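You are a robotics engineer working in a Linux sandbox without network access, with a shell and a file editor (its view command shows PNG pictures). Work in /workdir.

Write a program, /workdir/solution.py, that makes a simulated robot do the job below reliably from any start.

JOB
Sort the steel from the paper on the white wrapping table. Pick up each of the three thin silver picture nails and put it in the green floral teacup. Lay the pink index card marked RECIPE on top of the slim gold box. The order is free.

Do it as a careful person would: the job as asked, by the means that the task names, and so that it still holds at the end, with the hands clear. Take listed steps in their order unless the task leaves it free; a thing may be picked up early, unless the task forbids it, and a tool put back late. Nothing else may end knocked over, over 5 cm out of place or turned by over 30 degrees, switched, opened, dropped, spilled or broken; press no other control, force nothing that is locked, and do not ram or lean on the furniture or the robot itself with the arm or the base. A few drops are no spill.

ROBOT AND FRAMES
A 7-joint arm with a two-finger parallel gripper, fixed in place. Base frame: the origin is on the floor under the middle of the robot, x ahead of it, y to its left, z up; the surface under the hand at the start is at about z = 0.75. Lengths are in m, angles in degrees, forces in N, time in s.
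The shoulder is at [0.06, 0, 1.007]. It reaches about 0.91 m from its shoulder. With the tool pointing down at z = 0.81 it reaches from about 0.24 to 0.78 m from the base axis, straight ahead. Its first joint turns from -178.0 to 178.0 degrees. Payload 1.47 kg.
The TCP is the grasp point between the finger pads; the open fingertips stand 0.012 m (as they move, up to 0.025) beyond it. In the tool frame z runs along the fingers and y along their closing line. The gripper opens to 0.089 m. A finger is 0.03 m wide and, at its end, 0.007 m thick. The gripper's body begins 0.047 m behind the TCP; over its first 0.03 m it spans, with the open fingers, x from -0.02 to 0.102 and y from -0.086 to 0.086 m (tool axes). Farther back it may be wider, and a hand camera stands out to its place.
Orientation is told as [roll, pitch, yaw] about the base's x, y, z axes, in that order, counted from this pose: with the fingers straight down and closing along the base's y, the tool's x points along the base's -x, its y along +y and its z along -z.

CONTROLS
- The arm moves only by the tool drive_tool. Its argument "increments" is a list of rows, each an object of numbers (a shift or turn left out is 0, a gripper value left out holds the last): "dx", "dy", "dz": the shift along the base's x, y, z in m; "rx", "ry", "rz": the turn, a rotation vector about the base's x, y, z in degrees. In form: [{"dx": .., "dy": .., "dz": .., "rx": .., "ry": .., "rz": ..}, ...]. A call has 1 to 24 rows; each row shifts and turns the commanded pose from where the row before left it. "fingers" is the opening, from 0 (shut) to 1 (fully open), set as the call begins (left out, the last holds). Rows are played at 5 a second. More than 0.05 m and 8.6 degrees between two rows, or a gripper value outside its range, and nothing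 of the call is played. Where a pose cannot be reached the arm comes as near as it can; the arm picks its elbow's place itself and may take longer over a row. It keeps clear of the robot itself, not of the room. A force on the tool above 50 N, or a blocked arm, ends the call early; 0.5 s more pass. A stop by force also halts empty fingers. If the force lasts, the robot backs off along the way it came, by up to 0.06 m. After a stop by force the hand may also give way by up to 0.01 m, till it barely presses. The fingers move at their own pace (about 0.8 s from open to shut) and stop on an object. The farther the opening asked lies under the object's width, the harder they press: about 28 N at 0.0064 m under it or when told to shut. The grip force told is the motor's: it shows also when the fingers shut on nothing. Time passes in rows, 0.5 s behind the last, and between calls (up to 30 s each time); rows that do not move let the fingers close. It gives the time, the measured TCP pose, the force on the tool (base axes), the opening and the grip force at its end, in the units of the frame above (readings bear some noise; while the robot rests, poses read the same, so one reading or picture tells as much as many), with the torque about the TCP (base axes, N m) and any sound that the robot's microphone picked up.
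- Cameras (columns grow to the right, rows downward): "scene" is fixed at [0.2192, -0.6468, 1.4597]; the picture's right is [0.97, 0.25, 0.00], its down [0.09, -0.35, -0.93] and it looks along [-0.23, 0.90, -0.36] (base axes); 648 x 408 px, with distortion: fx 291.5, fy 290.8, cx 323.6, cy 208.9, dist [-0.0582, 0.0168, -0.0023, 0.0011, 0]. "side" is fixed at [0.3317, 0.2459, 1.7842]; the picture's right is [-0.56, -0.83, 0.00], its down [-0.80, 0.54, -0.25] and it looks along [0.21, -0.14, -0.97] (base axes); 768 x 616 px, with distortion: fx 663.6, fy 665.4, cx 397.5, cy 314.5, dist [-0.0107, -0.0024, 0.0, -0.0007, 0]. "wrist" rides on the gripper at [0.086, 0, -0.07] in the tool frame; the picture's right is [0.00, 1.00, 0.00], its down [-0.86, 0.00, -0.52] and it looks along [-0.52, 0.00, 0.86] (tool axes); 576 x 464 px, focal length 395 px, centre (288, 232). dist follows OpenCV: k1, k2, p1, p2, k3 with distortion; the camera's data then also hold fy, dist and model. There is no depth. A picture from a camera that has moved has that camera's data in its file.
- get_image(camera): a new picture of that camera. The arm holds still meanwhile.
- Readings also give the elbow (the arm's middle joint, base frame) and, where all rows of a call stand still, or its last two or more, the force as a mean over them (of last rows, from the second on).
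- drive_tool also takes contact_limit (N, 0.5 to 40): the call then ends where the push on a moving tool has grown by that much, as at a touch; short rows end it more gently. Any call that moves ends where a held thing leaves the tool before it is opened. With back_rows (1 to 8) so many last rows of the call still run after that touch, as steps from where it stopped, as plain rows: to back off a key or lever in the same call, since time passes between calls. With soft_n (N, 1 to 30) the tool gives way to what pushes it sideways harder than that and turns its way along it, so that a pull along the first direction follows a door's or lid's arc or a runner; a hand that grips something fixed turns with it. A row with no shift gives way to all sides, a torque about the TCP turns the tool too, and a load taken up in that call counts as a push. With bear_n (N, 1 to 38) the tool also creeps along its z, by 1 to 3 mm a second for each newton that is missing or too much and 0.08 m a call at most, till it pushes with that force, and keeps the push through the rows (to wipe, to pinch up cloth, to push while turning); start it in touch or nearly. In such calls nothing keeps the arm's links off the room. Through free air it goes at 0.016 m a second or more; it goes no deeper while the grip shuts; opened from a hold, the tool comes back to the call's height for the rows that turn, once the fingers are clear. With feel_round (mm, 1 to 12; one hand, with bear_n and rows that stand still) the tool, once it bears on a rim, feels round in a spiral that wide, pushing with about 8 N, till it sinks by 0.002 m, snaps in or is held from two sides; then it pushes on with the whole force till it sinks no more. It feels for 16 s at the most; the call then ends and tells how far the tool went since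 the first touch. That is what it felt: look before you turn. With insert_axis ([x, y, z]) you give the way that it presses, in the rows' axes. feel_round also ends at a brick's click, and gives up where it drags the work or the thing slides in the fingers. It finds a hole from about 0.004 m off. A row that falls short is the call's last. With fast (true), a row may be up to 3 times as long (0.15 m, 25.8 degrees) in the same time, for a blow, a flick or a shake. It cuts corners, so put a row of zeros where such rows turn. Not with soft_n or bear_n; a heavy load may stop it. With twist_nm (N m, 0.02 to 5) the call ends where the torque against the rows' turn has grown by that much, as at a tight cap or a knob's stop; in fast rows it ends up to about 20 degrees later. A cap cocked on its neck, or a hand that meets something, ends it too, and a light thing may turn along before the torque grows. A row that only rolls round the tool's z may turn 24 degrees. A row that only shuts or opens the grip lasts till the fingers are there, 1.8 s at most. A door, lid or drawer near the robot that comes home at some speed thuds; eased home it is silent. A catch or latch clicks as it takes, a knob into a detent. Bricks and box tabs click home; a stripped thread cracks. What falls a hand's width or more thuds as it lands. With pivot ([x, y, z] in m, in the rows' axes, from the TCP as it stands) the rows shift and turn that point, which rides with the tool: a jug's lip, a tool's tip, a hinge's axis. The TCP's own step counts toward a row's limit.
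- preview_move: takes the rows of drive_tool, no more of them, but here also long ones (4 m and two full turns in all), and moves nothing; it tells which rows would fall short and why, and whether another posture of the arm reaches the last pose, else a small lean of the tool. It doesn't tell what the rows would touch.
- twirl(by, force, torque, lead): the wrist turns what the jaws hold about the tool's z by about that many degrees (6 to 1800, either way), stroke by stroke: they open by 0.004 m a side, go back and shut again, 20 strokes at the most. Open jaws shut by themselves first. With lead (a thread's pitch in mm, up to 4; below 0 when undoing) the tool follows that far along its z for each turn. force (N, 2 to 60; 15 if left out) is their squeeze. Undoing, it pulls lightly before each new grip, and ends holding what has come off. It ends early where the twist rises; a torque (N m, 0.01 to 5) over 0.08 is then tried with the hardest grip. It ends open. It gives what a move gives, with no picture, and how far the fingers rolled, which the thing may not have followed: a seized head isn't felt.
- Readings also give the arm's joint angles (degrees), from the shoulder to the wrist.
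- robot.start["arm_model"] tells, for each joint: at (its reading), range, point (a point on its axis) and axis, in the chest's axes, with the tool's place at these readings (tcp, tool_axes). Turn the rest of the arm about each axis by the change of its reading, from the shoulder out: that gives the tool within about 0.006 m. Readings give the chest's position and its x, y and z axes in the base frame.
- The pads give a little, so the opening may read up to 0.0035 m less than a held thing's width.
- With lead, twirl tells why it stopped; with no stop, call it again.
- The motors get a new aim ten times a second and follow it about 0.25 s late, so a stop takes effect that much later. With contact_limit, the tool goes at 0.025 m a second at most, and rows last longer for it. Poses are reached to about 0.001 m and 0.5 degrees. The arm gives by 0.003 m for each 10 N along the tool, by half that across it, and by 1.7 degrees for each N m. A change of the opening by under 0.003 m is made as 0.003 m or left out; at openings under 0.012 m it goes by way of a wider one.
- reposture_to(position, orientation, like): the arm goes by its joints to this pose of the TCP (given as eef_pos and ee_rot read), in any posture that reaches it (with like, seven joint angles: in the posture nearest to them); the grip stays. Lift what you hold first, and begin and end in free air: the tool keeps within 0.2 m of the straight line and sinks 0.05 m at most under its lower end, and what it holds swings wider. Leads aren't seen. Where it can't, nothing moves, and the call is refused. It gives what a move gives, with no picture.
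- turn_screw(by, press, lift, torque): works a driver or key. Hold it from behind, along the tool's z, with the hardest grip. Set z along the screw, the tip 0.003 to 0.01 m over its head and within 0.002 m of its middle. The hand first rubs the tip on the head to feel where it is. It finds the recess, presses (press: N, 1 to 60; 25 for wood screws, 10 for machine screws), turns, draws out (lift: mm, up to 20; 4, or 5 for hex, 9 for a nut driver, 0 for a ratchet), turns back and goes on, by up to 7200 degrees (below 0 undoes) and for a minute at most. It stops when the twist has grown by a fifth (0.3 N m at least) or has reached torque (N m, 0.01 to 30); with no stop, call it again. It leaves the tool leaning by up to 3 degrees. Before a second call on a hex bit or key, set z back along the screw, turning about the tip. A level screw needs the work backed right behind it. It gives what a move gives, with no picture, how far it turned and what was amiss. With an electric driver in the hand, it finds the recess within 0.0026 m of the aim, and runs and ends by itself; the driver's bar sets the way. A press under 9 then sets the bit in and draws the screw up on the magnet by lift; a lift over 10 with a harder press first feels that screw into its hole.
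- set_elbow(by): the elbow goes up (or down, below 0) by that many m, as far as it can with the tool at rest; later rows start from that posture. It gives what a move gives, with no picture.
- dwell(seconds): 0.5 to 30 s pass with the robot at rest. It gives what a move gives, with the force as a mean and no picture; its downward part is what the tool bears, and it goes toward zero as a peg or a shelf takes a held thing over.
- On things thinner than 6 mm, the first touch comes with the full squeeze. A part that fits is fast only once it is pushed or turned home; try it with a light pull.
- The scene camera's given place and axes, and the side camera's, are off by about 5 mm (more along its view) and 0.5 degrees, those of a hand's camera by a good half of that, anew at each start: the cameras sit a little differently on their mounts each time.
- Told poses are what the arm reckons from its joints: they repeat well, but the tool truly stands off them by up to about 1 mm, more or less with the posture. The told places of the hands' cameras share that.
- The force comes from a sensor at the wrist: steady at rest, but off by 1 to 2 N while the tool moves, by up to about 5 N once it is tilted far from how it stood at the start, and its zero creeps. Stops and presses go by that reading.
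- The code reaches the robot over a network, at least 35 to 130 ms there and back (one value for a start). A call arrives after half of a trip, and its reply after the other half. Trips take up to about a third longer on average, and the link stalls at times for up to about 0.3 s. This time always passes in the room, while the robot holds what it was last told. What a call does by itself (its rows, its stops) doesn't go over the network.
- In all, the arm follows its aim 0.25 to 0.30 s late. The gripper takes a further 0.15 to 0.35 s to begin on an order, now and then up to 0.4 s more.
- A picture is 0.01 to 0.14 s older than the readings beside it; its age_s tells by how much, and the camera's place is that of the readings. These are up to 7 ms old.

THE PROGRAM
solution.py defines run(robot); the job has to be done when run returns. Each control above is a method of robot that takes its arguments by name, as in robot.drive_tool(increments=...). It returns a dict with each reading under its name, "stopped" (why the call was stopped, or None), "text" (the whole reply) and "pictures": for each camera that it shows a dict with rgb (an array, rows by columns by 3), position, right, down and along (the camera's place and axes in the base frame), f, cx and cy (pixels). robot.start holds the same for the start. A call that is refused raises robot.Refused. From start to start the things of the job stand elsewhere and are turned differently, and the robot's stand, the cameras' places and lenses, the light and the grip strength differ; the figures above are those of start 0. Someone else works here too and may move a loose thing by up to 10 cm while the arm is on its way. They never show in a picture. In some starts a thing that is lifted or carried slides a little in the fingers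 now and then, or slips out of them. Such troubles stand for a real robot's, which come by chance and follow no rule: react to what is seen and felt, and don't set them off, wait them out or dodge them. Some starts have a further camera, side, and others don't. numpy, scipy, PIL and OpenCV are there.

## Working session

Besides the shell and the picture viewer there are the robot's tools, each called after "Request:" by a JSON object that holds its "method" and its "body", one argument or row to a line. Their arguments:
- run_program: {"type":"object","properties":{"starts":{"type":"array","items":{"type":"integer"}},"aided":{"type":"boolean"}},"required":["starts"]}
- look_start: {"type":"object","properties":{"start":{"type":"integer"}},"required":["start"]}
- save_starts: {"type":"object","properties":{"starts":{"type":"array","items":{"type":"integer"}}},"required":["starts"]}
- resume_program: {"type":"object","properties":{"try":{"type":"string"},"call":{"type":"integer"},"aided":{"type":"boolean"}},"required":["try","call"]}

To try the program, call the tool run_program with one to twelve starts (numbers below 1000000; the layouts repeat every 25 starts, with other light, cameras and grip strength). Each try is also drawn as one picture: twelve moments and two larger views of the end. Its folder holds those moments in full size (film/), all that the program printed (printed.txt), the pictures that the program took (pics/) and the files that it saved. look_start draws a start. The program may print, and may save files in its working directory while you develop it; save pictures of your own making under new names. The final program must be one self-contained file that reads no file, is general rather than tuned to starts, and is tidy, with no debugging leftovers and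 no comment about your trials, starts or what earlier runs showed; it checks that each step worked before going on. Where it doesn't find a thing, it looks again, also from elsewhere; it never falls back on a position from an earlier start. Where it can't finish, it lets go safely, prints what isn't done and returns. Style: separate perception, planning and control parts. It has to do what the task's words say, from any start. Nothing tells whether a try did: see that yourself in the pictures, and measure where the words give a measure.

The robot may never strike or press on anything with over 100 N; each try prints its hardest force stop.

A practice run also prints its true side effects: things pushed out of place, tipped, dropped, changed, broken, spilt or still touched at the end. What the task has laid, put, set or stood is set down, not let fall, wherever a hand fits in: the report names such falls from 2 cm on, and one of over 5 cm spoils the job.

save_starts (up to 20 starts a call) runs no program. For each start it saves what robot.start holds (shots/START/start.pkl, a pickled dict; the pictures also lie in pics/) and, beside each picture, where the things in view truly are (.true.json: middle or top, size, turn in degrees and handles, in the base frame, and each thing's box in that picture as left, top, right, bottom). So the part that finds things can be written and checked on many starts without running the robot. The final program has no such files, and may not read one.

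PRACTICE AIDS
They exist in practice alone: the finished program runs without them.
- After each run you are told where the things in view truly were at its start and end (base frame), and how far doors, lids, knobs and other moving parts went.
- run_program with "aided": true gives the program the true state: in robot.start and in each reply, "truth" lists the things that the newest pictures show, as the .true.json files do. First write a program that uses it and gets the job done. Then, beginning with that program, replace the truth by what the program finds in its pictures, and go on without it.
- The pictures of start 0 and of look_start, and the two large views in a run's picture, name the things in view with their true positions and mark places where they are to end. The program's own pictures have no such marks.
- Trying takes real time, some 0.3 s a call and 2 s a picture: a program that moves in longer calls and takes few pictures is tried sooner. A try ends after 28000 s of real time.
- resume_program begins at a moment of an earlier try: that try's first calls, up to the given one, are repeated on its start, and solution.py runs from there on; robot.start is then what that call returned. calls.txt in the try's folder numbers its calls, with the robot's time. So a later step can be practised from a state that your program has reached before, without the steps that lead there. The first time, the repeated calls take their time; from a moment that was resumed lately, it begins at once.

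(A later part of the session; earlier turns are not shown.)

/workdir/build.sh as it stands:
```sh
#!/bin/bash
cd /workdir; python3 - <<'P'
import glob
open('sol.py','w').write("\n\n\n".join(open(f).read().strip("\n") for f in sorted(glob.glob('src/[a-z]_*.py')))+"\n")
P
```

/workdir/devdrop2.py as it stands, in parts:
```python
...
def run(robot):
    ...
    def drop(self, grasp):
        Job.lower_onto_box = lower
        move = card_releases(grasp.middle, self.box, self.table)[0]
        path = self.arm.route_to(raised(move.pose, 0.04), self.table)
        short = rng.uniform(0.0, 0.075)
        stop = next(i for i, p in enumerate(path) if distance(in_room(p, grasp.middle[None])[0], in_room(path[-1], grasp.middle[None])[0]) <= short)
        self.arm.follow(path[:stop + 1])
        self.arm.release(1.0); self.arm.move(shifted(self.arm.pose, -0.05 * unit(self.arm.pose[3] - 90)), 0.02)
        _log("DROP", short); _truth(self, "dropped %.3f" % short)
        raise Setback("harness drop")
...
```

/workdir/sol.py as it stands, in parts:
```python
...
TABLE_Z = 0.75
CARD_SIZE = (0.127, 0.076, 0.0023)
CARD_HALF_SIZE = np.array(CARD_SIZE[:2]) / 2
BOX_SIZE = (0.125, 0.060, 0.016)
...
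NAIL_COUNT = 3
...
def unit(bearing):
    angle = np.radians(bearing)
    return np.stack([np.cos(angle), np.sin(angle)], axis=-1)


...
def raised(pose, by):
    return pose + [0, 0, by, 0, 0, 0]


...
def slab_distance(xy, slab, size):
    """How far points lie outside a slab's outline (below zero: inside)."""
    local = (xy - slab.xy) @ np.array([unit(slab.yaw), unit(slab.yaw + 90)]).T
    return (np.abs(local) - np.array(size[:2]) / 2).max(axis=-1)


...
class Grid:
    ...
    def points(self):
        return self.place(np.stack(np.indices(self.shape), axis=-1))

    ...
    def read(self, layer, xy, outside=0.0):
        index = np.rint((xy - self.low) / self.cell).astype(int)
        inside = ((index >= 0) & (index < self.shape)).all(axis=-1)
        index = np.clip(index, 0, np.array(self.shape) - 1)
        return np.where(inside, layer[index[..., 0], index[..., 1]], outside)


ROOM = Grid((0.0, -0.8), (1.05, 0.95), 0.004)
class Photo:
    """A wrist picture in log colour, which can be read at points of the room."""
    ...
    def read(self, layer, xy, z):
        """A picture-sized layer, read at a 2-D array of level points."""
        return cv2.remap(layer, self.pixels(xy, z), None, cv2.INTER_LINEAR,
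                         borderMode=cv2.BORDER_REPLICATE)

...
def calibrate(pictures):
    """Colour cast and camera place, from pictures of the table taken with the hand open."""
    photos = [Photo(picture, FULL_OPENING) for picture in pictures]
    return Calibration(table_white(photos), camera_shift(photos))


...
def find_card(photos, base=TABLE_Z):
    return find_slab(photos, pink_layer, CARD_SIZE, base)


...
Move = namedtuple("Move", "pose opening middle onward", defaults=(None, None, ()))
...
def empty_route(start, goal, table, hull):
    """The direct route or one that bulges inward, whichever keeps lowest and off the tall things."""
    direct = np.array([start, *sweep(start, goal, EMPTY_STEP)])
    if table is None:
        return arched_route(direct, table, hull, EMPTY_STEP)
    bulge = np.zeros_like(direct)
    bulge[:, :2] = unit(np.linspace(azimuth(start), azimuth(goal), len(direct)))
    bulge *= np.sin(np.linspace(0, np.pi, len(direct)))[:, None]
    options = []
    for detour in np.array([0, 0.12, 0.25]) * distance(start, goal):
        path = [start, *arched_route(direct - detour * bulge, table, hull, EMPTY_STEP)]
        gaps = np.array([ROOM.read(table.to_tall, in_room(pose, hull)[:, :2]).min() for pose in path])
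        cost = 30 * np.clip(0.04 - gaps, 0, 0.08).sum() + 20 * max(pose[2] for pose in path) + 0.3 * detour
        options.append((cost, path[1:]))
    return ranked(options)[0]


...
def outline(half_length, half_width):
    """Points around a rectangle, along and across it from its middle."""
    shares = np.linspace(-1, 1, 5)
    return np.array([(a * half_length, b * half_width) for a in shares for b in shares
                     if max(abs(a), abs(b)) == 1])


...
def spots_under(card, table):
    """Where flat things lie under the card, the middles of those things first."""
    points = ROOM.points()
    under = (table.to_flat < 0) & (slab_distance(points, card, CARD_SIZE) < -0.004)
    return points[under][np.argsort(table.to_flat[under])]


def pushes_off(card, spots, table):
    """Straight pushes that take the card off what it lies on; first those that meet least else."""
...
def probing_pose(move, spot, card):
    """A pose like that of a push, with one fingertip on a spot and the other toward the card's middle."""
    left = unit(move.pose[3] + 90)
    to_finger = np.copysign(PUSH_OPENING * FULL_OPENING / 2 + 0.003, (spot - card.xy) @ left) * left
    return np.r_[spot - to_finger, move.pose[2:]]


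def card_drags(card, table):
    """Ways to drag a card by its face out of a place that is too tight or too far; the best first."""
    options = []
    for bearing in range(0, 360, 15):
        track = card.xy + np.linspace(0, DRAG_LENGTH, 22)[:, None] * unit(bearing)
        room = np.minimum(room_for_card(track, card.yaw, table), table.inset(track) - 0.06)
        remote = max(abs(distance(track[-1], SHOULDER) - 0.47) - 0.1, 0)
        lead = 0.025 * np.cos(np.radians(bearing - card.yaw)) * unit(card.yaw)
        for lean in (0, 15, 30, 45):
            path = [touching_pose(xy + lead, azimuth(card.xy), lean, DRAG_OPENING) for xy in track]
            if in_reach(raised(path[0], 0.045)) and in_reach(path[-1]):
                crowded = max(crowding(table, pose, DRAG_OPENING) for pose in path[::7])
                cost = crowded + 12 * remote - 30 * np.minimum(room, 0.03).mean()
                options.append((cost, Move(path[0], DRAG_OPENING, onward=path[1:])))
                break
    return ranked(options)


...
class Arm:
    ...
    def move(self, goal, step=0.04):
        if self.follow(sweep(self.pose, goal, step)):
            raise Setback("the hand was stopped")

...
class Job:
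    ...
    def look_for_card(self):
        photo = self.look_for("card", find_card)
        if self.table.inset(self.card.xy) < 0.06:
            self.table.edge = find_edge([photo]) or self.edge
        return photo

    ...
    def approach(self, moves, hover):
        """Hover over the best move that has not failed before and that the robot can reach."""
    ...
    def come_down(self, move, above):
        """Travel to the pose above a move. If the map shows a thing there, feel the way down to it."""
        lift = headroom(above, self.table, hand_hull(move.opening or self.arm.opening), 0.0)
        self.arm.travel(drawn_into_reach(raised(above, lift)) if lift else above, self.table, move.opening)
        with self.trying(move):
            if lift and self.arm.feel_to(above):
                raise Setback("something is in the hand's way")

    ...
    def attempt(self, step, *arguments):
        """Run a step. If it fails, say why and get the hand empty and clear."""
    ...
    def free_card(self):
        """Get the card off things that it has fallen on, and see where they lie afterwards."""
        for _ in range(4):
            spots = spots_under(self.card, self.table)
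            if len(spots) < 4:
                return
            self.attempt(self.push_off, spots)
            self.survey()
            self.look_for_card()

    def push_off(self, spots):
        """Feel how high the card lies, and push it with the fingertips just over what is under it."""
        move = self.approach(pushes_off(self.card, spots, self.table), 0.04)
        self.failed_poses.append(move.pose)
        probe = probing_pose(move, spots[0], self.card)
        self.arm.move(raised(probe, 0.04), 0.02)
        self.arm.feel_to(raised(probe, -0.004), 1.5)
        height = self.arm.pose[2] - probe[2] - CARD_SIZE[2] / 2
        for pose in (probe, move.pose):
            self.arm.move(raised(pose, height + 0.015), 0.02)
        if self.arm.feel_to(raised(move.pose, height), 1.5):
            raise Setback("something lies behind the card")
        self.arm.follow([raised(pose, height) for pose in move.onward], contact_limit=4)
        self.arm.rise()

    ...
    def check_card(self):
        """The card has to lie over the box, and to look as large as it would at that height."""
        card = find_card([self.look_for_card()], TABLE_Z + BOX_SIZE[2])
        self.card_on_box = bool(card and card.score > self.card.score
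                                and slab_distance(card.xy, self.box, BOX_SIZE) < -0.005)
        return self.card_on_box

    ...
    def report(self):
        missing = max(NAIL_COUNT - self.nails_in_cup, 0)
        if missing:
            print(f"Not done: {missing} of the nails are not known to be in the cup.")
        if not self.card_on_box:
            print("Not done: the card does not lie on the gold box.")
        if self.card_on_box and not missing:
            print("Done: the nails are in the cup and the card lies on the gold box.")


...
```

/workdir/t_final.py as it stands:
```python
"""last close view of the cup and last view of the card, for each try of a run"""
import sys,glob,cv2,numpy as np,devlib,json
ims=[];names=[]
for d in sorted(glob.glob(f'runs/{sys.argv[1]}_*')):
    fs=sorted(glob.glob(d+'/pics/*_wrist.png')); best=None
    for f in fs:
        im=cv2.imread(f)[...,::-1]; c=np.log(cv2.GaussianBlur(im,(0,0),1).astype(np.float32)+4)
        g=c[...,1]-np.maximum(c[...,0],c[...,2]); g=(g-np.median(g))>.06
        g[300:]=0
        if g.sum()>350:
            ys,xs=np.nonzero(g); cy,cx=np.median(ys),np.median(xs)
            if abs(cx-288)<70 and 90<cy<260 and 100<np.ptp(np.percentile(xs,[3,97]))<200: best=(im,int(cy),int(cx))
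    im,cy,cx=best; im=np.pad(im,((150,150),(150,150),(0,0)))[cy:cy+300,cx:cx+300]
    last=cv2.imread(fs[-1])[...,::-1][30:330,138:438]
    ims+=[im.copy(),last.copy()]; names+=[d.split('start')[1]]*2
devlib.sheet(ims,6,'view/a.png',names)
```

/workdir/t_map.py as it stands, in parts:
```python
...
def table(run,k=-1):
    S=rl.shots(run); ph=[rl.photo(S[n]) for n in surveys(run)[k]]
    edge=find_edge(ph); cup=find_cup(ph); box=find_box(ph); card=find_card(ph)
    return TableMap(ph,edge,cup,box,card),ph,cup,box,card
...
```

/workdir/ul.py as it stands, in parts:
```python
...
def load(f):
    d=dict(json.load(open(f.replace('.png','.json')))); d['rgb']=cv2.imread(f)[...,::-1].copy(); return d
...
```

```bash
cd /workdir && cp final_v3.py solution.py; sed -n '/DROP/,$p' runs/028_start255/log.txt | cut -c1-330; echo ======; sed -n '/DROP/,$p' runs/028_start256/log.txt | grep -v "   pic$" | grep "^[<>]\|TRUE\|contact_limit\|^ *T " | cut -c1-300 | head -90; cat rl.py
```

```text
DROP 0.0012013988411589903
TRUE dropped 0.001 [(' card', [0.731, 0.018, 0.803], -69.0, 145), ('d box', [0.745, 0.043, 0.758], -54.0, 0)]
> recover []
> check_card []
> look_for ['card']
113    t180 16  [0.1935, 0.3678, 0.9143] [0.0, 31.0, -110.0] F [0.3, 0.6, -1.0] w 0.0883 q [71, -27, -1, 166, -2, 10, 1]  
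114    pic
       T [('nail', [0.415, 0.2, 0.765], 172.0, 17), ('acup', [0.405, 0.196, 0.778], -152.0, 0), ('nail', [0.416, 0.202, 0.76], 27.0, 84), ('nail', [0.424, 0.196, 0.782], -60.0, 111), ('card', [0.731, 0.018, 0.803], -69.0, 145), (' box', [0.745, 0.043, 0.758], -54.0, 0), (' tag', [0.55, 0.35, 0.752], -90.0, 0), (' tag', [0.55, 0.
115    t181 3  [0.1892, 0.3601, 1.0258] [-0.0, 31.0, -110.0] F [0.2, 0.4, -0.6] w 0.0883 q [73, -42, -2, 154, -3, 36, 2]  
116    pic
117    t183 3  [0.1932, 0.3675, 0.9157] [0.0, 31.0, -110.0] F [0.0, 0.4, -0.6] w 0.0883 q [71, -27, -2, 165, -3, 11, 2]  
118    pic
       T [('nail', [0.415, 0.2, 0.765], 172.0, 17), ('acup', [0.405, 0.196, 0.778], -152.0, 0), ('nail', [0.416, 0.202, 0.76], 27.0, 84), ('nail', [0.424, 0.196, 0.782], -60.0, 111), ('card', [0.731, 0.018, 0.803], -69.0, 145), (' box', [0.745, 0.043, 0.758], -54.0, 0), (' tag', [0.55, 0.35, 0.752], -90.0, 0), (' tag', [0.55, 0.
> survey []
119    t184 3  [0.1409, 0.3011, 0.9851] [0.0, 31.0, -105.0] F [0.4, 0.3, -1.1] w 0.0883 q [76, -61, -1, 170, -1, 40, 1]  
120    pic
121    t186 5  [0.3069, 0.1923, 0.9865] [-1.0, 31.0, -142.0] F [-0.2, 0.2, -0.5] w 0.0883 q [45, -60, -8, 169, -11, 41, 8]  
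122    pic
123    t188 5  [0.3713, 0.0106, 0.9855] [0.0, 31.0, -178.0] F [-0.3, 0.0, -0.3] w 0.0883 q [15, -62, -14, 169, -21, 42, 15]  
124    pic
125    t190 5  [0.3156, -0.1784, 0.9859] [-0.0, 31.0, 145.0] F [-1.0, 0.0, 0.1] w 0.0883 q [-14, -64, -21, 168, -31, 45, 23]  
126    pic
127    t192 8  [0.6176, -0.1701, 0.9847] [0.0, 31.0, 163.0] F [-0.4, -0.1, -0.2] w 0.0883 q [19, 4, -36, 123, 5, 23, -4]  
128    t194 reposture_to  [0.6172, -0.1704, 0.9848] [0.0, 31.0, 163.0] F [-0.6, -0.2, -0.1] w 0.0883 q [-14, 3, -3, 123, 0, 22, 0]  
129    pic
130    t196 7  [0.6342, 0.1022, 0.9862] [0.0, 31.0, -170.0] F [-1.1, 0.4, 0.0] w 0.0883 q [0, 3, 10, 123, -2, 23, 1]  
131    pic
132    t198 7  [0.5244, 0.35, 0.9842] [0.0, 31.0, -143.0] F [0.6, 0.2, -0.8] w 0.0883 q [14, 3, 23, 123, -3, 23, 2]  
133    pic
134    t200 7  [0.3155, 0.523, 0.9857] [0.0, 31.0, -116.0] F [0.3, 0.1, -1.0] w 0.0883 q [28, 4, 36, 123, -4, 23, 3]  
135    t202 reposture_to  [0.3154, 0.523, 0.9856] [-0.0, 31.0, -116.0] F [-0.1, 0.5, -1.0] w 0.0883 q [59, 3, 5, 123, 0, 23, -1]  
136    pic
< survey {'cup': ([0.415, 0.202], 205.0, 0.078, 0.056), 'box': ([0.746, 0.042], -54.0, 0.125, 0.833), 'card': ([0.745, 0.006], -68.0, 0.127, 0.531), 'edge': ([0.185, 0.447], -0.0, 0.36, 237.0), 'nails': [], 'cal': [-0.0014, 0.0017, -0.0009]}
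137    t209 16  [0.6881, 0.0057, 0.9558] [-0.0, 31.0, -179.0] F [-0.5, 0.3, -0.3] w 0.0883 q [24, 15, -24, 115, 15, 21, -11]  
138    pic
       T [('nail', [0.415, 0.2, 0.765], 172.0, 17), ('acup', [0.405, 0.196, 0.778], -152.0, 0), ('nail', [0.416, 0.202, 0.76], 27.0, 84), ('nail', [0.424, 0.196, 0.782], -60.0, 111), ('card', [0.731, 0.018, 0.803], -69.0, 145), (' box', [0.745, 0.043, 0.758], -54.0, 0), ('oice', [0.71, -0.125, 0.75], None, None), ('kins', [0.712
< look_for (([0.415, 0.202], 205.0, 0.078, 0.056), ([0.734, 0.009], -69.5, 0.127, 0.811))
> recover []
TRUE end [(' card', [0.731, 0.018, 0.803], -69.0, 145), ('d box', [0.745, 0.043, 0.758], -54.0, 0)]
======
TRUE dropped 0.022 [(' card', [0.817, 0.079, 0.761], -86.0, 10), ('d box', [0.795, -0.008, 0.758], -54.0, 0)]
> recover []
> check_card []
> look_for ['card']
       T [('nail', [0.401, 0.081, 0.765], -163.0, 22), ('acup', [0.39, 0.085, 0.778], 161.0, 0), ('nail', [0.4, 0.082, 0.759], -164.0, 70), ('nail', [0.402, 0.073, 0.782], 102.0, 52), ('card', [0.817, 0.079, 0.761], -86.0, 10), (' box', [0.795, -0.008, 0.758], -54.0, 0), ('lank', [0.55, 0.52, 0.753]
       T [('nail', [0.401, 0.081, 0.765], -163.0, 22), ('acup', [0.39, 0.085, 0.778], 161.0, 0), ('nail', [0.4, 0.082, 0.759], -164.0, 70), ('nail', [0.402, 0.073, 0.782], 102.0, 52), ('card', [0.817, 0.079, 0.761], -86.0, 10), (' box', [0.795, -0.008, 0.758], -54.0, 0), ('lank', [0.55, 0.52, 0.753]
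> survey []
< survey {'cup': ([0.401, 0.082], 165.0, 0.078, 0.053), 'box': ([0.794, -0.005], -54.0, 0.125, 0.739), 'card': ([0.82, 0.078], -83.2, 0.127, 0.84), 'edge': ([0.233, 0.452], -0.0, 0.36, 306.0), 'nails': [], 'cal': [-0.0025, -0.0001, 0.0006]}
       T [('nail', [0.401, 0.081, 0.765], -163.0, 22), ('acup', [0.39, 0.085, 0.778], 161.0, 0), ('nail', [0.4, 0.082, 0.759], -164.0, 70), ('nail', [0.402, 0.073, 0.782], 102.0, 52), ('card', [0.817, 0.079, 0.761], -86.0, 10), (' box', [0.795, -0.008, 0.758], -54.0, 0), ('lets', [0.79, 0.245, 0.756
< look_for (([0.401, 0.082], 165.0, 0.078, 0.053), ([0.817, 0.077], -85.6, 0.127, 0.94))
> dock_card []
> free_card []
> push_off []
< push_off RAISED Setback('no pose for it is in reach')
> recover []
> survey []
< survey {'cup': ([0.4, 0.083], 160.0, 0.078, 0.065), 'box': ([0.794, -0.007], -53.4, 0.125, 0.789), 'card': ([0.819, 0.079], -84.7, 0.127, 0.914), 'edge': ([0.231, 0.446], -0.0, 0.36, 247.0), 'nails': [], 'cal': [-0.0025, -0.0001, 0.0006]}
> look_for ['card']
       T [('nail', [0.401, 0.081, 0.765], -163.0, 22), ('acup', [0.39, 0.085, 0.778], 161.0, 0), ('nail', [0.4, 0.082, 0.759], -164.0, 70), ('nail', [0.402, 0.073, 0.782], 102.0, 52), ('card', [0.817, 0.079, 0.761], -86.0, 10), (' box', [0.795, -0.008, 0.758], -54.0, 0), ('lets', [0.79, 0.245, 0.756
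< look_for (([0.4, 0.083], 160.0, 0.078, 0.065), ([0.816, 0.077], -85.6, 0.127, 0.941))
> push_off []
< push_off RAISED Setback('no pose for it is in reach')
> recover []
> survey []
< survey {'cup': ([0.4, 0.082], 160.0, 0.078, 0.063), 'box': ([0.793, -0.008], -54.4, 0.125, 0.748), 'card': ([0.82, 0.078], -84.5, 0.127, 0.891), 'edge': ([0.231, 0.413], -0.0, 0.246, 137.0), 'nails': [], 'cal': [-0.0025, -0.0001, 0.0006]}
> look_for ['card']
       T [('nail', [0.401, 0.081, 0.765], -163.0, 22), ('acup', [0.39, 0.085, 0.778], 161.0, 0), ('nail', [0.4, 0.082, 0.759], -164.0, 70), ('nail', [0.402, 0.073, 0.782], 102.0, 52), ('card', [0.817, 0.079, 0.761], -86.0, 10), (' box', [0.795, -0.008, 0.758], -54.0, 0), ('lets', [0.79, 0.245, 0.756
< look_for (([0.4, 0.082], 160.0, 0.078, 0.063), ([0.817, 0.077], -85.6, 0.127, 0.941))
> push_off []
< push_off RAISED Setback('no pose for it is in reach')
> recover []
> survey []
< survey {'cup': ([0.4, 0.082], 160.0, 0.078, 0.054), 'box': ([0.794, -0.005], -54.0, 0.125, 0.738), 'card': ([0.82, 0.079], -83.4, 0.127, 0.839), 'edge': ([0.233, 0.452], -0.0, 0.36, 301.0), 'nails': [], 'cal': [-0.0025, -0.0001, 0.0006]}
> look_for ['card']
       T [('nail', [0.401, 0.081, 0.765], -163.0, 22), ('acup', [0.39, 0.085, 0.778], 161.0, 0), ('nail', [0.4, 0.082, 0.759], -164.0, 70), ('nail', [0.402, 0.073, 0.782], 102.0, 52), ('card', [0.817, 0.079, 0.761], -86.0, 10), (' box', [0.795, -0.008, 0.758], -54.0, 0), ('lets', [0.79, 0.245, 0.756
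< look_for (([0.4, 0.082], 160.0, 0.078, 0.054), ([0.816, 0.077], -85.6, 0.127, 0.942))
> push_off []
< push_off RAISED Setback('no pose for it is in reach')
> recover []
> survey []
< survey {'cup': ([0.4, 0.083], 160.0, 0.078, 0.065), 'box': ([0.794, -0.007], -53.1, 0.125, 0.79), 'card': ([0.819, 0.08], -85.1, 0.127, 0.913), 'edge': ([0.229, 0.446], -0.0, 0.36, 249.0), 'nails': [], 'cal': [-0.0025, -0.0001, 0.0006]}
> look_for ['card']
       T [('nail', [0.401, 0.081, 0.765], -163.0, 22), ('acup', [0.39, 0.085, 0.778], 161.0, 0), ('nail', [0.4, 0.082, 0.759], -164.0, 70), ('nail', [0.402, 0.073, 0.782], 102.0, 52), ('card', [0.817, 0.079, 0.761], -86.0, 10), (' box', [0.795, -0.008, 0.758], -54.0, 0), ('lets', [0.79, 0.245, 0.756
< look_for (([0.4, 0.083], 160.0, 0.078, 0.065), ([0.816, 0.077], -85.6, 0.127, 0.94))
> drag []
225    t365 10 {'contact_limit': 3.0} [0.8237, 0.0917, 0.7908] [-0.0, 15.0, -174.0] F [0.9, 0.3, 1.3] w 0.0223 q [11, 66, -8, 49, 9, 51, -2] stopped in row 9: the force on the tool changed by as much as was asked; the commanded pose now lies on the ro 
226    t370 22 {'contact_limit': 12} [0.7579, 0.1296, 0.7912] [0.0, 15.0, -174.0] F [1.4, -0.5, 3.8] w 0.0223 q [18, 49, -9, 79, 8, 37, 0]  
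> look_for ['card']
       T [('nail', [0.401, 0.081, 0.765], -163.0, 22), ('acup', [0.39, 0.085, 0.778], 161.0, 0), ('nail', [0.4, 0.082, 0.759], -164.0, 70), ('nail', [0.402, 0.073, 0.782], 102.0, 52), ('card', [0.762, 0.109, 0.761], -89.0, 10), (' box', [0.756, 0.022, 0.758], -46.0, 0), ('lets', [0.79, 0.245, 0.756]
< look_for (([0.4, 0.083], 160.0, 0.078, 0.065), ([0.761, 0.107], -89.9, 0.127, 0.942))
> drag []
232    t379 10 {'contact_limit': 3.0} [0.7609, 0.1139, 0.7913] [0.0, 0.0, -171.0] F [-0.4, 0.2, 0.9] w 0.0223 q [12, 64, -7, 47, 7, 69, -2] stopped in row 8: the force on the tool changed by as much as was asked; the commanded pose now lies on the ro 
233    t384 22 {'contact_limit': 12} [0.6899, 0.1324, 0.7905] [0.0, 0.0, -171.0] F [1.3, -0.1, 2.5] w 0.0223 q [17, 45, -8, 81, 7, 54, 0]  
> look_for ['card']
       T [('nail', [0.401, 0.081, 0.765], -163.0, 22), ('acup', [0.39, 0.085, 0.778], 161.0, 0), ('nail', [0.4, 0.082, 0.759], -164.0, 70), ('nail', [0.402, 0.073, 0.782], 102.0, 52), ('card', [0.699, 0.128, 0.762], -90.0, 11), (' box', [0.73, 0.041, 0.758], -31.0, 0), ('lets', [0.79, 0.245, 0.756],
< look_for (([0.4, 0.083], 160.0, 0.078, 0.065), ([0.699, 0.125], -89.1, 0.127, 0.936))
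> push [[180.917, 0.038, 4.5, 0.114]]
239    t393 7 {'contact_limit': 3.0} [0.7581, 0.1253, 0.7741] [-0.0, 0.0, -179.0] F [0.2, 0.4, 0.6] w 0.0439 q [13, 65, -7, 48, 7, 67, 7] stopped in row 7: the force on the tool changed by as much as was asked; the commanded pose now lies on the ro 
240    t400 12 {'contact_limit': 10} [0.6368, 0.1215, 0.7742] [0.0, -0.0, -149.0] F [-0.3, 0.1, 1.3] w 0.0439 q [14, 37, -2, 98, 2, 45, -20]  
> look_for ['card']
       T [('nail', [0.401, 0.081, 0.765], -163.0, 22), ('acup', [0.39, 0.085, 0.778], 161.0, 0), ('nail', [0.4, 0.082, 0.759], -164.0, 70), ('nail', [0.402, 0.073, 0.782], 102.0, 52), ('card', [0.588, 0.099, 0.751], -59.0, 0), (' box', [0.727, 0.038, 0.758], -28.0, 0), (' tag', [0.6, 0.3, 0.752], -9
< look_for (([0.4, 0.083], 160.0, 0.078, 0.065), ([0.587, 0.099], -59.4, 0.127, 0.972))
> push [[120.554, 0.064, 0.0, 0.264]]
247    t410 7 {'contact_limit': 3.0} [0.6316, 0.0242, 0.7819] [0.0, -0.0, -59.0] F [0.4, 0.6, 0.6] w 0.0445 q [13, 34, -12, 104, 10, 43, -125] stopped in row 7: the force on the tool changed by as much as was asked; the commanded pose now lies on the ro 
< push RAISED Setback('the fingers did not land on the bare table')
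> recover []
> look_for ['card']
       T [('nail', [0.401, 0.081, 0.765], -163.0, 22), ('acup', [0.39, 0.085, 0.778], 161.0, 0), ('nail', [0.4, 0.082, 0.759], -164.0, 70), ('nail', [0.402, 0.073, 0.782], 102.0, 52), ('card', [0.588, 0.099, 0.751], -59.0, 0), (' box', [0.728, 0.037, 0.758], -28.0, 0), (' tag', [0.6, 0.3, 0.752], -9
< look_for (([0.4, 0.083], 160.0, 0.078, 0.065), ([0.587, 0.099], -59.5, 0.127, 0.972))
> drag []
253    t420 10 {'contact_limit': 3.0} [0.576, 0.1199, 0.7779] [-0.0, 0.0, -170.0] F [0.1, 0.2, 0.6] w 0.022 q [16, 27, -3, 114, 2, 39, 1] stopped in row 10: the force on the tool changed by as much as was asked; the commanded pose now lies on the r 
254    t425 22 {'contact_limit': 12} [0.5561, 0.1916, 0.7778] [0.0, 0.0, -170.0] F [0.2, -0.7, 2.9] w 0.022 q [23, 27, -2, 114, 1, 39, 10]  
> look_for ['card']
       T [('nail', [0.401, 0.081, 0.765], -163.0, 22), ('acup', [0.39, 0.085, 0.778], 161.0, 0), ('nail', [0.4, 0.082, 0.759], -164.0, 70), ('nail', [0.402, 0.073, 0.782], 102.0, 52), ('card', [0.573, 0.155, 0.751], -59.0, 0), (' box', [0.728, 0.037, 0.758], -28.0, 0), (' tag', [0.6, 0.3, 0.752], -9
< look_for (([0.4, 0.083], 160.0, 0.078, 0.065), ([0.573, 0.155], -59.5, 0.127, 0.972))
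> push [[120.525, 0.064, 0.0, 0.24]]
260    t434 8 {'contact_limit': 3.0} [0.6165, 0.0817, 0.7738] [0.0, 0.0, 120.0] F [-0.2, 0.2, 0.9] w 0.0445 q [9, 32, -1, 106, 1, 41, 68] stopped in row 8: the force on the tool changed by as much as was asked; the commanded pose now lies on the ro 
261    t445 22 {'contact_limit': 10} [0.4897, 0.2941, 0.7745] [0.0, 0.0, 121.0] F [0.1, 0.0, 0.1] w 0.0445 q [32, 26, 2, 117, -2, 37, 95]  
> look_for ['card']
       T [('nail', [0.401, 0.081, 0.765], -163.0, 22), ('acup', [0.39, 0.085, 0.778], 161.0, 0), ('nail', [0.4, 0.082, 0.759], -164.0, 70), ('nail', [0.402, 0.073, 0.782], 102.0, 52), ('card', [0.451, 0.362, 0.751], -59.0, 0), (' box', [0.728, 0.037, 0.758], -28.0, 0), (' tag', [0.6, 0.3, 0.752], -9
< look_for (([0.4, 0.083], 160.0, 0.078, 0.065), ([0.45, 0.361], -59.3, 0.127, 0.972))
> push [[120.666, 0.064, 4.5, 0.228]]
268    t458 7 {'contact_limit': 3.0} [0.4938, 0.2876, 0.7741] [-0.0, -0.0, 121.0] F [-0.2, 0.0, 0.6] w 0.0439 q [29, 26, 5, 117, -3, 37, 95] stopped in row 7: the force on the tool changed by as much as was asked; the commanded pose now lies on the ro 
269    t468 21 {'contact_limit': 10} [0.3391, 0.4691, 0.7746] [0.0, 0.0, 179.0] F [0.2, 0.0, -0.4] w 0.0439 q [42, 31, 18, 110, -15, 41, 70]  
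> look_for ['card']
       T [('nail', [0.401, 0.081, 0.765], -163.0, 22), ('acup', [0.39, 0.085, 0.778], 161.0, 0), ('nail', [0.4, 0.082, 0.759], -164.0, 70), ('nail', [0.402, 0.073, 0.782], 102.0, 52), ('card', [0.262, 0.463, 0.751], -12.0, 0), (' box', [0.728, 0.037, 0.758], -28.0, 0), ('lank', [0.55, 0.52, 0.753], 
< look_for (([0.4, 0.083], 160.0, 0.078, 0.065), ([0.262, 0.462], -12.2, 0.127, 0.971))
> take_card []
       T [('nail', [0.401, 0.081, 0.765], -163.0, 22), ('acup', [0.39, 0.085, 0.778], 161.0, 0), ('nail', [0.4, 0.082, 0.759], -164.0, 70), ('nail', [0.402, 0.073, 0.782], 102.0, 52), ('card', [0.262, 0.463, 0.751], -12.0, 0), (' box', [0.728, 0.037, 0.758], -28.0, 0), ('lank', [0.55, 0.52, 0.753], 
278    t482 10 {'contact_limit': 3.0} [0.1975, 0.4756, 0.751] [90.0, -0.0, -102.0] F [3.9, -5.3, 0.9] w 0.0311 q [84, 67, 24, 89, -84, 117, 69]  
"""load the pictures that a dev run took"""
import pickle, glob, numpy as np, cv2, sol, devlib
def shots(d):
    d=glob.glob(f'/workdir/runs/{d}*')[0]
    S=pickle.load(open(f'{d}/shots.pkl','rb'))
    try: cal=sol.Calibration(*pickle.load(open(f'{d}/cal.pkl','rb')))
    except FileNotFoundError: cal=sol.UNCALIBRATED
    files=sorted(glob.glob(f'{d}/pics/*_wrist.png'))[-len(S):]
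    out={}
    for s,f in zip(S,files):
        s['file']=f; s['cal']=cal; out[s['n']]=s
    return out
def rgb(s): return cv2.imread(s['file'])[...,::-1].copy()
def photo(s):
    p=dict(s['pic']); p['rgb']=rgb(s); q=sol.Photo(p,s['width'],s['cal']); q.rgb=p['rgb']; return q
def show(d,ns,name='view/a.png',cols=3):
    S=shots(d); devlib.sheet([rgb(S[n]) for n in ns],cols,name,ns)
```

View /workdir/runs/028_start255/film.png

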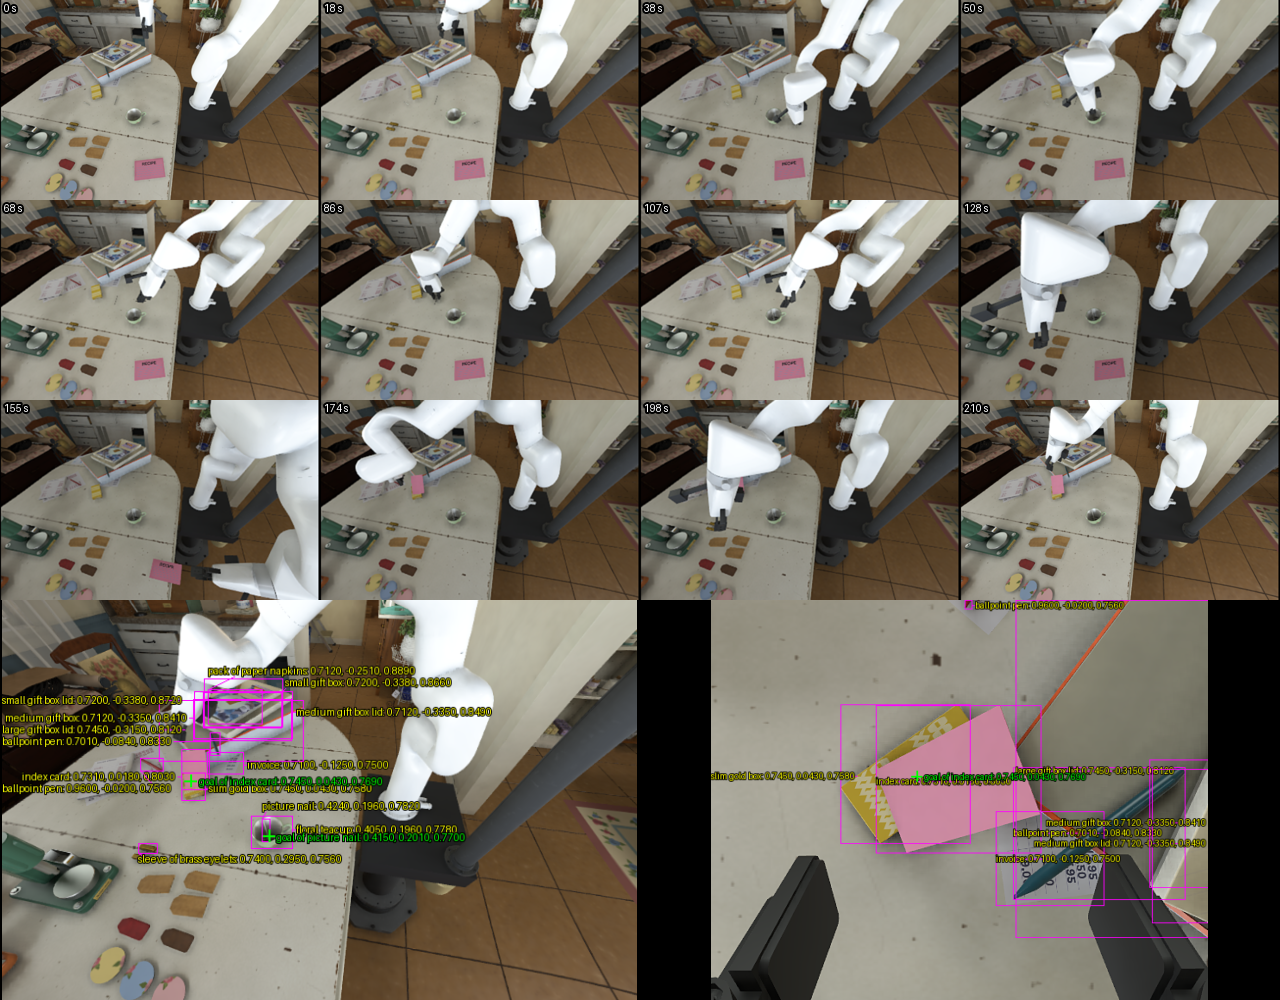

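```bash
cd /workdir && cat > t_check.py <<'E'
import glob, numpy as np, sol as S, ul
from multiprocessing import Pool
def one(d):
    fs=sorted(glob.glob(d+'/pics/*_wrist.png'))
    cal=S.calibrate([ul.load(f) for f in fs[1:9]])
    p=S.Photo(ul.load(fs[-1]),S.FULL_OPENING,cal)
    a=S.find_card([p]); b=S.find_card([p],S.TABLE_Z+S.BOX_SIZE[2])
    return d[5:], a and round(a.score,3), b and round(b.score,3)
if __name__=='__main__':
    ds=sorted(d for r in ('019','020','021','022','024','027','028') for d in glob.glob(f'runs/{r}_*'))
    with Pool(4) as P: R=P.map(one,ds)
    R.sort(key=lambda r: r[2] or 0)
    for r in R[:12]: print(r)
    print(len(R), np.percentile([r[2] or 0 for r in R],[5,25,50,95]))
E
python3 t_check.py; python3 t_final.py 027
```

```text
('028_start255', np.float64(0.811), np.float64(0.825))
('019_start1003', np.float64(0.912), np.float64(0.968))
('028_start266', np.float64(0.88), np.float64(0.968))
('024_start5008', np.float64(0.887), np.float64(0.969))
('027_start5023', np.float64(0.886), np.float64(0.969))
('019_start1004', np.float64(0.892), np.float64(0.97))
('020_start2007', np.float64(0.896), np.float64(0.97))
('020_start2015', np.float64(0.908), np.float64(0.97))
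('020_start2016', np.float64(0.91), np.float64(0.97))
('020_start2021', np.float64(0.898), np.float64(0.97))
('021_start3011', np.float64(0.89), np.float64(0.97))
('022_start4001', np.float64(0.893), np.float64(0.97))
78 [0.969 0.971 0.971 0.972]
```

View /workdir/view/a.png

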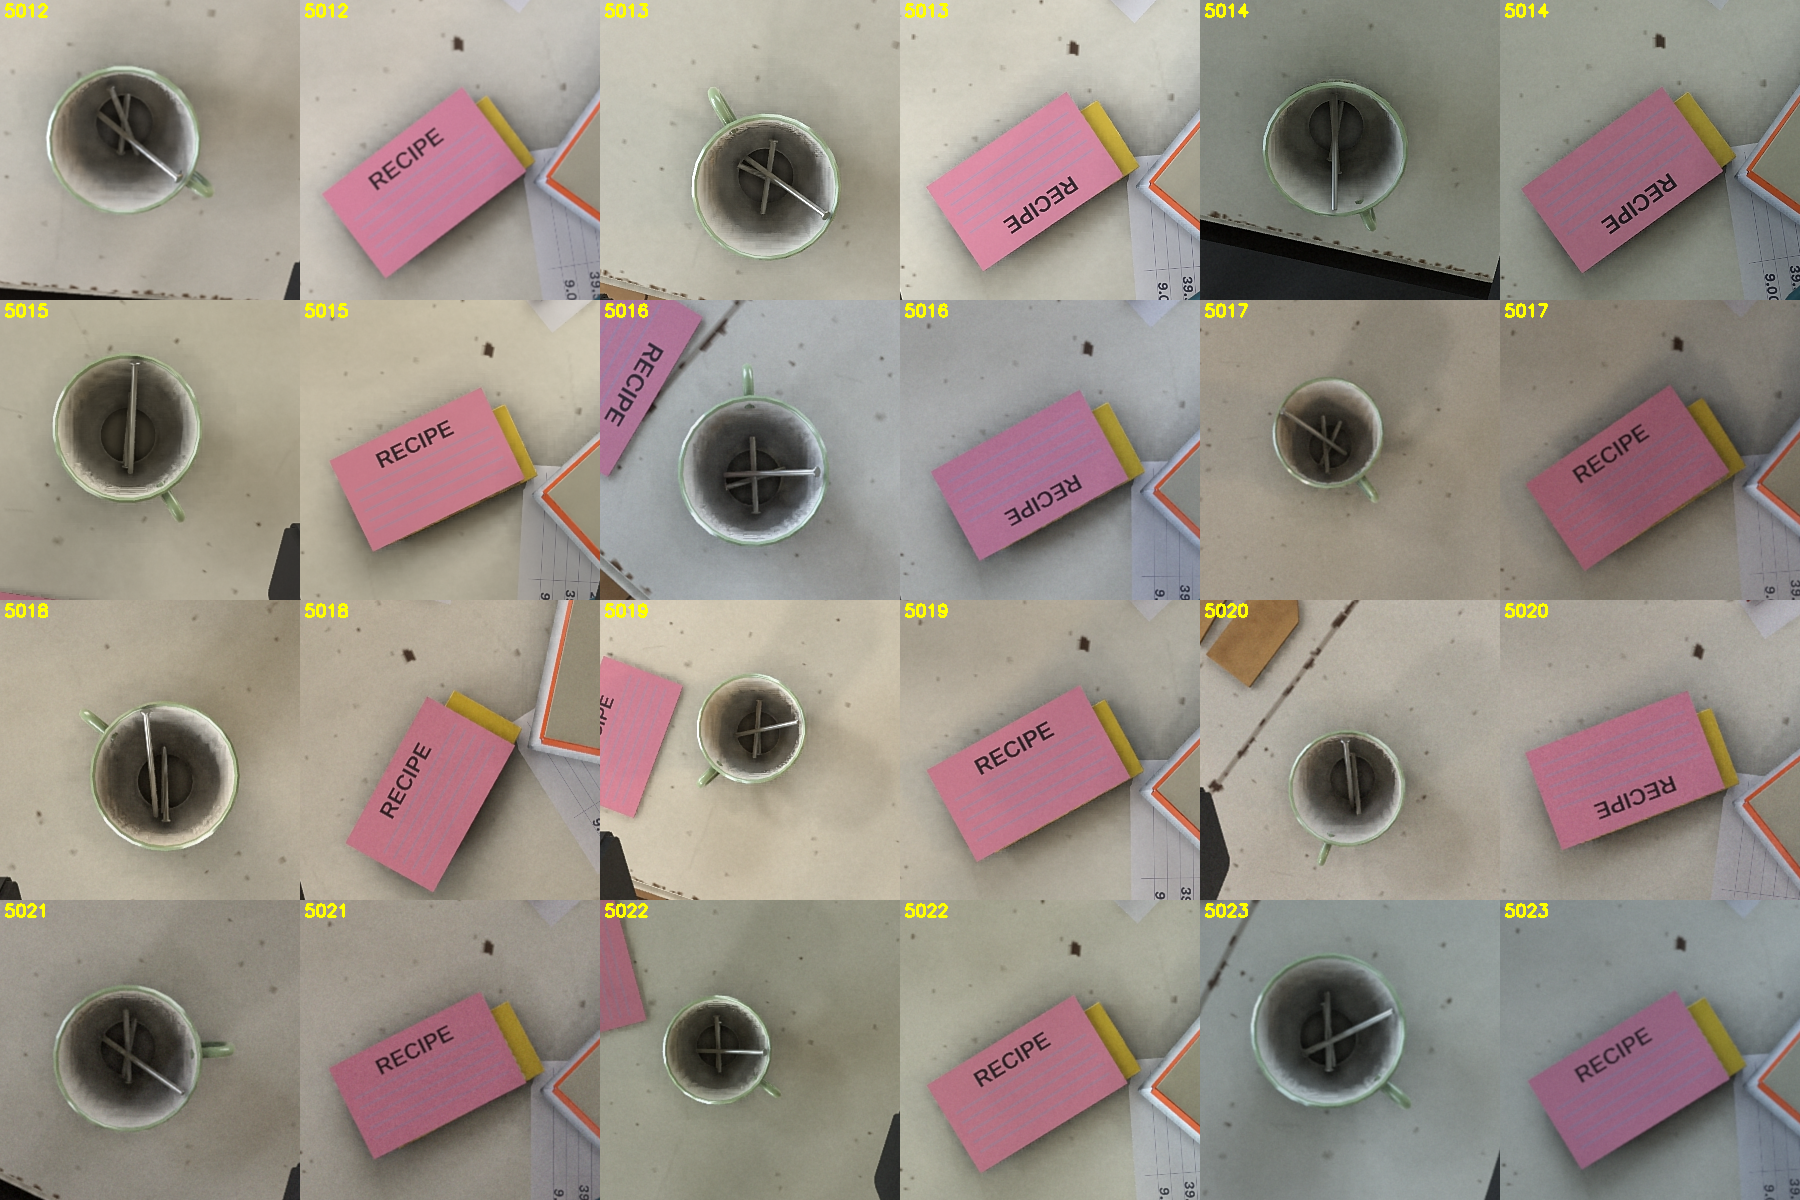

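```bash
cd /workdir && python3 - <<'E'
def sub(p, old, new):
    s=open(p).read(); assert s.count(old)==1,(p,old); open(p,'w').write(s.replace(old,new))
F,H='src/f_plan.py','src/h_job.py'
sub(F,'''    under = (table.to_flat < 0) & (slab_distance(points, card, CARD_SIZE) < -0.004)
    return points[under][np.argsort(table.to_flat[under])]
''','''    under = (table.to_flat < 0) & (slab_distance(points, card, CARD_SIZE) < -0.004)
    return points[under][np.argsort(table.to_flat[under])] if under.sum() > 3 else []
''')
sub(F,'''    options = []
    for side in range(4):
        bearing = card.yaw + 90 * side
        setback, half_width = CARD_HALF_SIZE[::-1 if side % 2 else 1]
        length =''','''    options = []
    for side in range(4):
        bearing = card.yaw + 90 * side
        setback, half_width = CARD_HALF_SIZE[::-1 if side % 2 else 1]
        length =''')
sub(F,'''def card_drags(card, table):
''','''def pressing_spot(card, bearing, table):
    """Where to press a card to drag it: toward its leading end, or far from what it lies on."""
    if len(spots_under(card, table)) == 0:
        return card.xy + 0.025 * np.cos(np.radians(bearing - card.yaw)) * unit(card.yaw)
    spots = card.xy + outline(*(CARD_HALF_SIZE - 0.018)) @ unit(card.yaw + np.array([0, 90]))
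    return spots[np.argmax(ROOM.read(table.to_flat, spots))]


def card_drags(card, table):
''')
sub(F,'''        lead = 0.025 * np.cos(np.radians(bearing - card.yaw)) * unit(card.yaw)
        for lean''','''        lead = pressing_spot(card, bearing, table) - card.xy
        for lean''')
sub(H,'''            if len(spots) < 4:
                return
            self.attempt(self.push_off, spots)
''','''            moves = pushes_off(self.card, spots, self.table) if len(spots) else []
            if not moves:
                return
            self.attempt(self.push_off, moves, spots[0])
''')
sub(H,'''    def push_off(self, spots):
''','''    def push_off(self, moves, spot):
''')
sub(H,'''        move = self.approach(pushes_off(self.card, spots, self.table), 0.04)
        self.failed_poses.append(move.pose)
        probe = probing_pose(move, spots[0], self.card)
        self.arm.move(raised(probe, 0.04), 0.02)
''','''        move = self.approach(moves, 0.04)
        self.failed_poses.append(move.pose)
        probe = probing_pose(move, spot, self.card)
        self.come_down(Move(probe), raised(probe, 0.04))
''')
sub(H,'''        """The card has to lie over the box, and to look as large as it would at that height."""
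        card = find_card([self.look_for_card()], TABLE_Z + BOX_SIZE[2])
        self.card_on_box = bool(card and card.score > self.card.score
''','''        """The card has to lie over the box, with the outline that it has when level at that height."""
        card = find_card([self.look_for_card()], TABLE_Z + BOX_SIZE[2])
        self.card_on_box = bool(card and card.score > max(self.card.score, 0.9)
''')
sub(H,'''        missing = max(NAIL_COUNT - self.nails_in_cup, 0)
        if missing:
            print(f"Not done: {missing} of the nails are not known to be in the cup.")
''','''        missing = self.nails_in_cup < NAIL_COUNT
        if missing:
            print(f"Not done: only {self.nails_in_cup} of {NAIL_COUNT} nails are known to be in the cup.")
''')
E
./build.sh; python3 lint.py; diff final_v3.py sol.py | wc -l
sed -i 's/short = rng.uniform(0.0, 0.075)/short = rng.uniform(0.0, 0.075) if int(job.box.xy[0] * 1000) > 770 and abs(job.box.xy[1]) < 0.02 else rng.uniform(0.035, 0.085)/' devdrop2.py
cat sol.py devtail.py devdrop2.py > solution.py
```

```text
lines 1588 over110 0
[]
56
```

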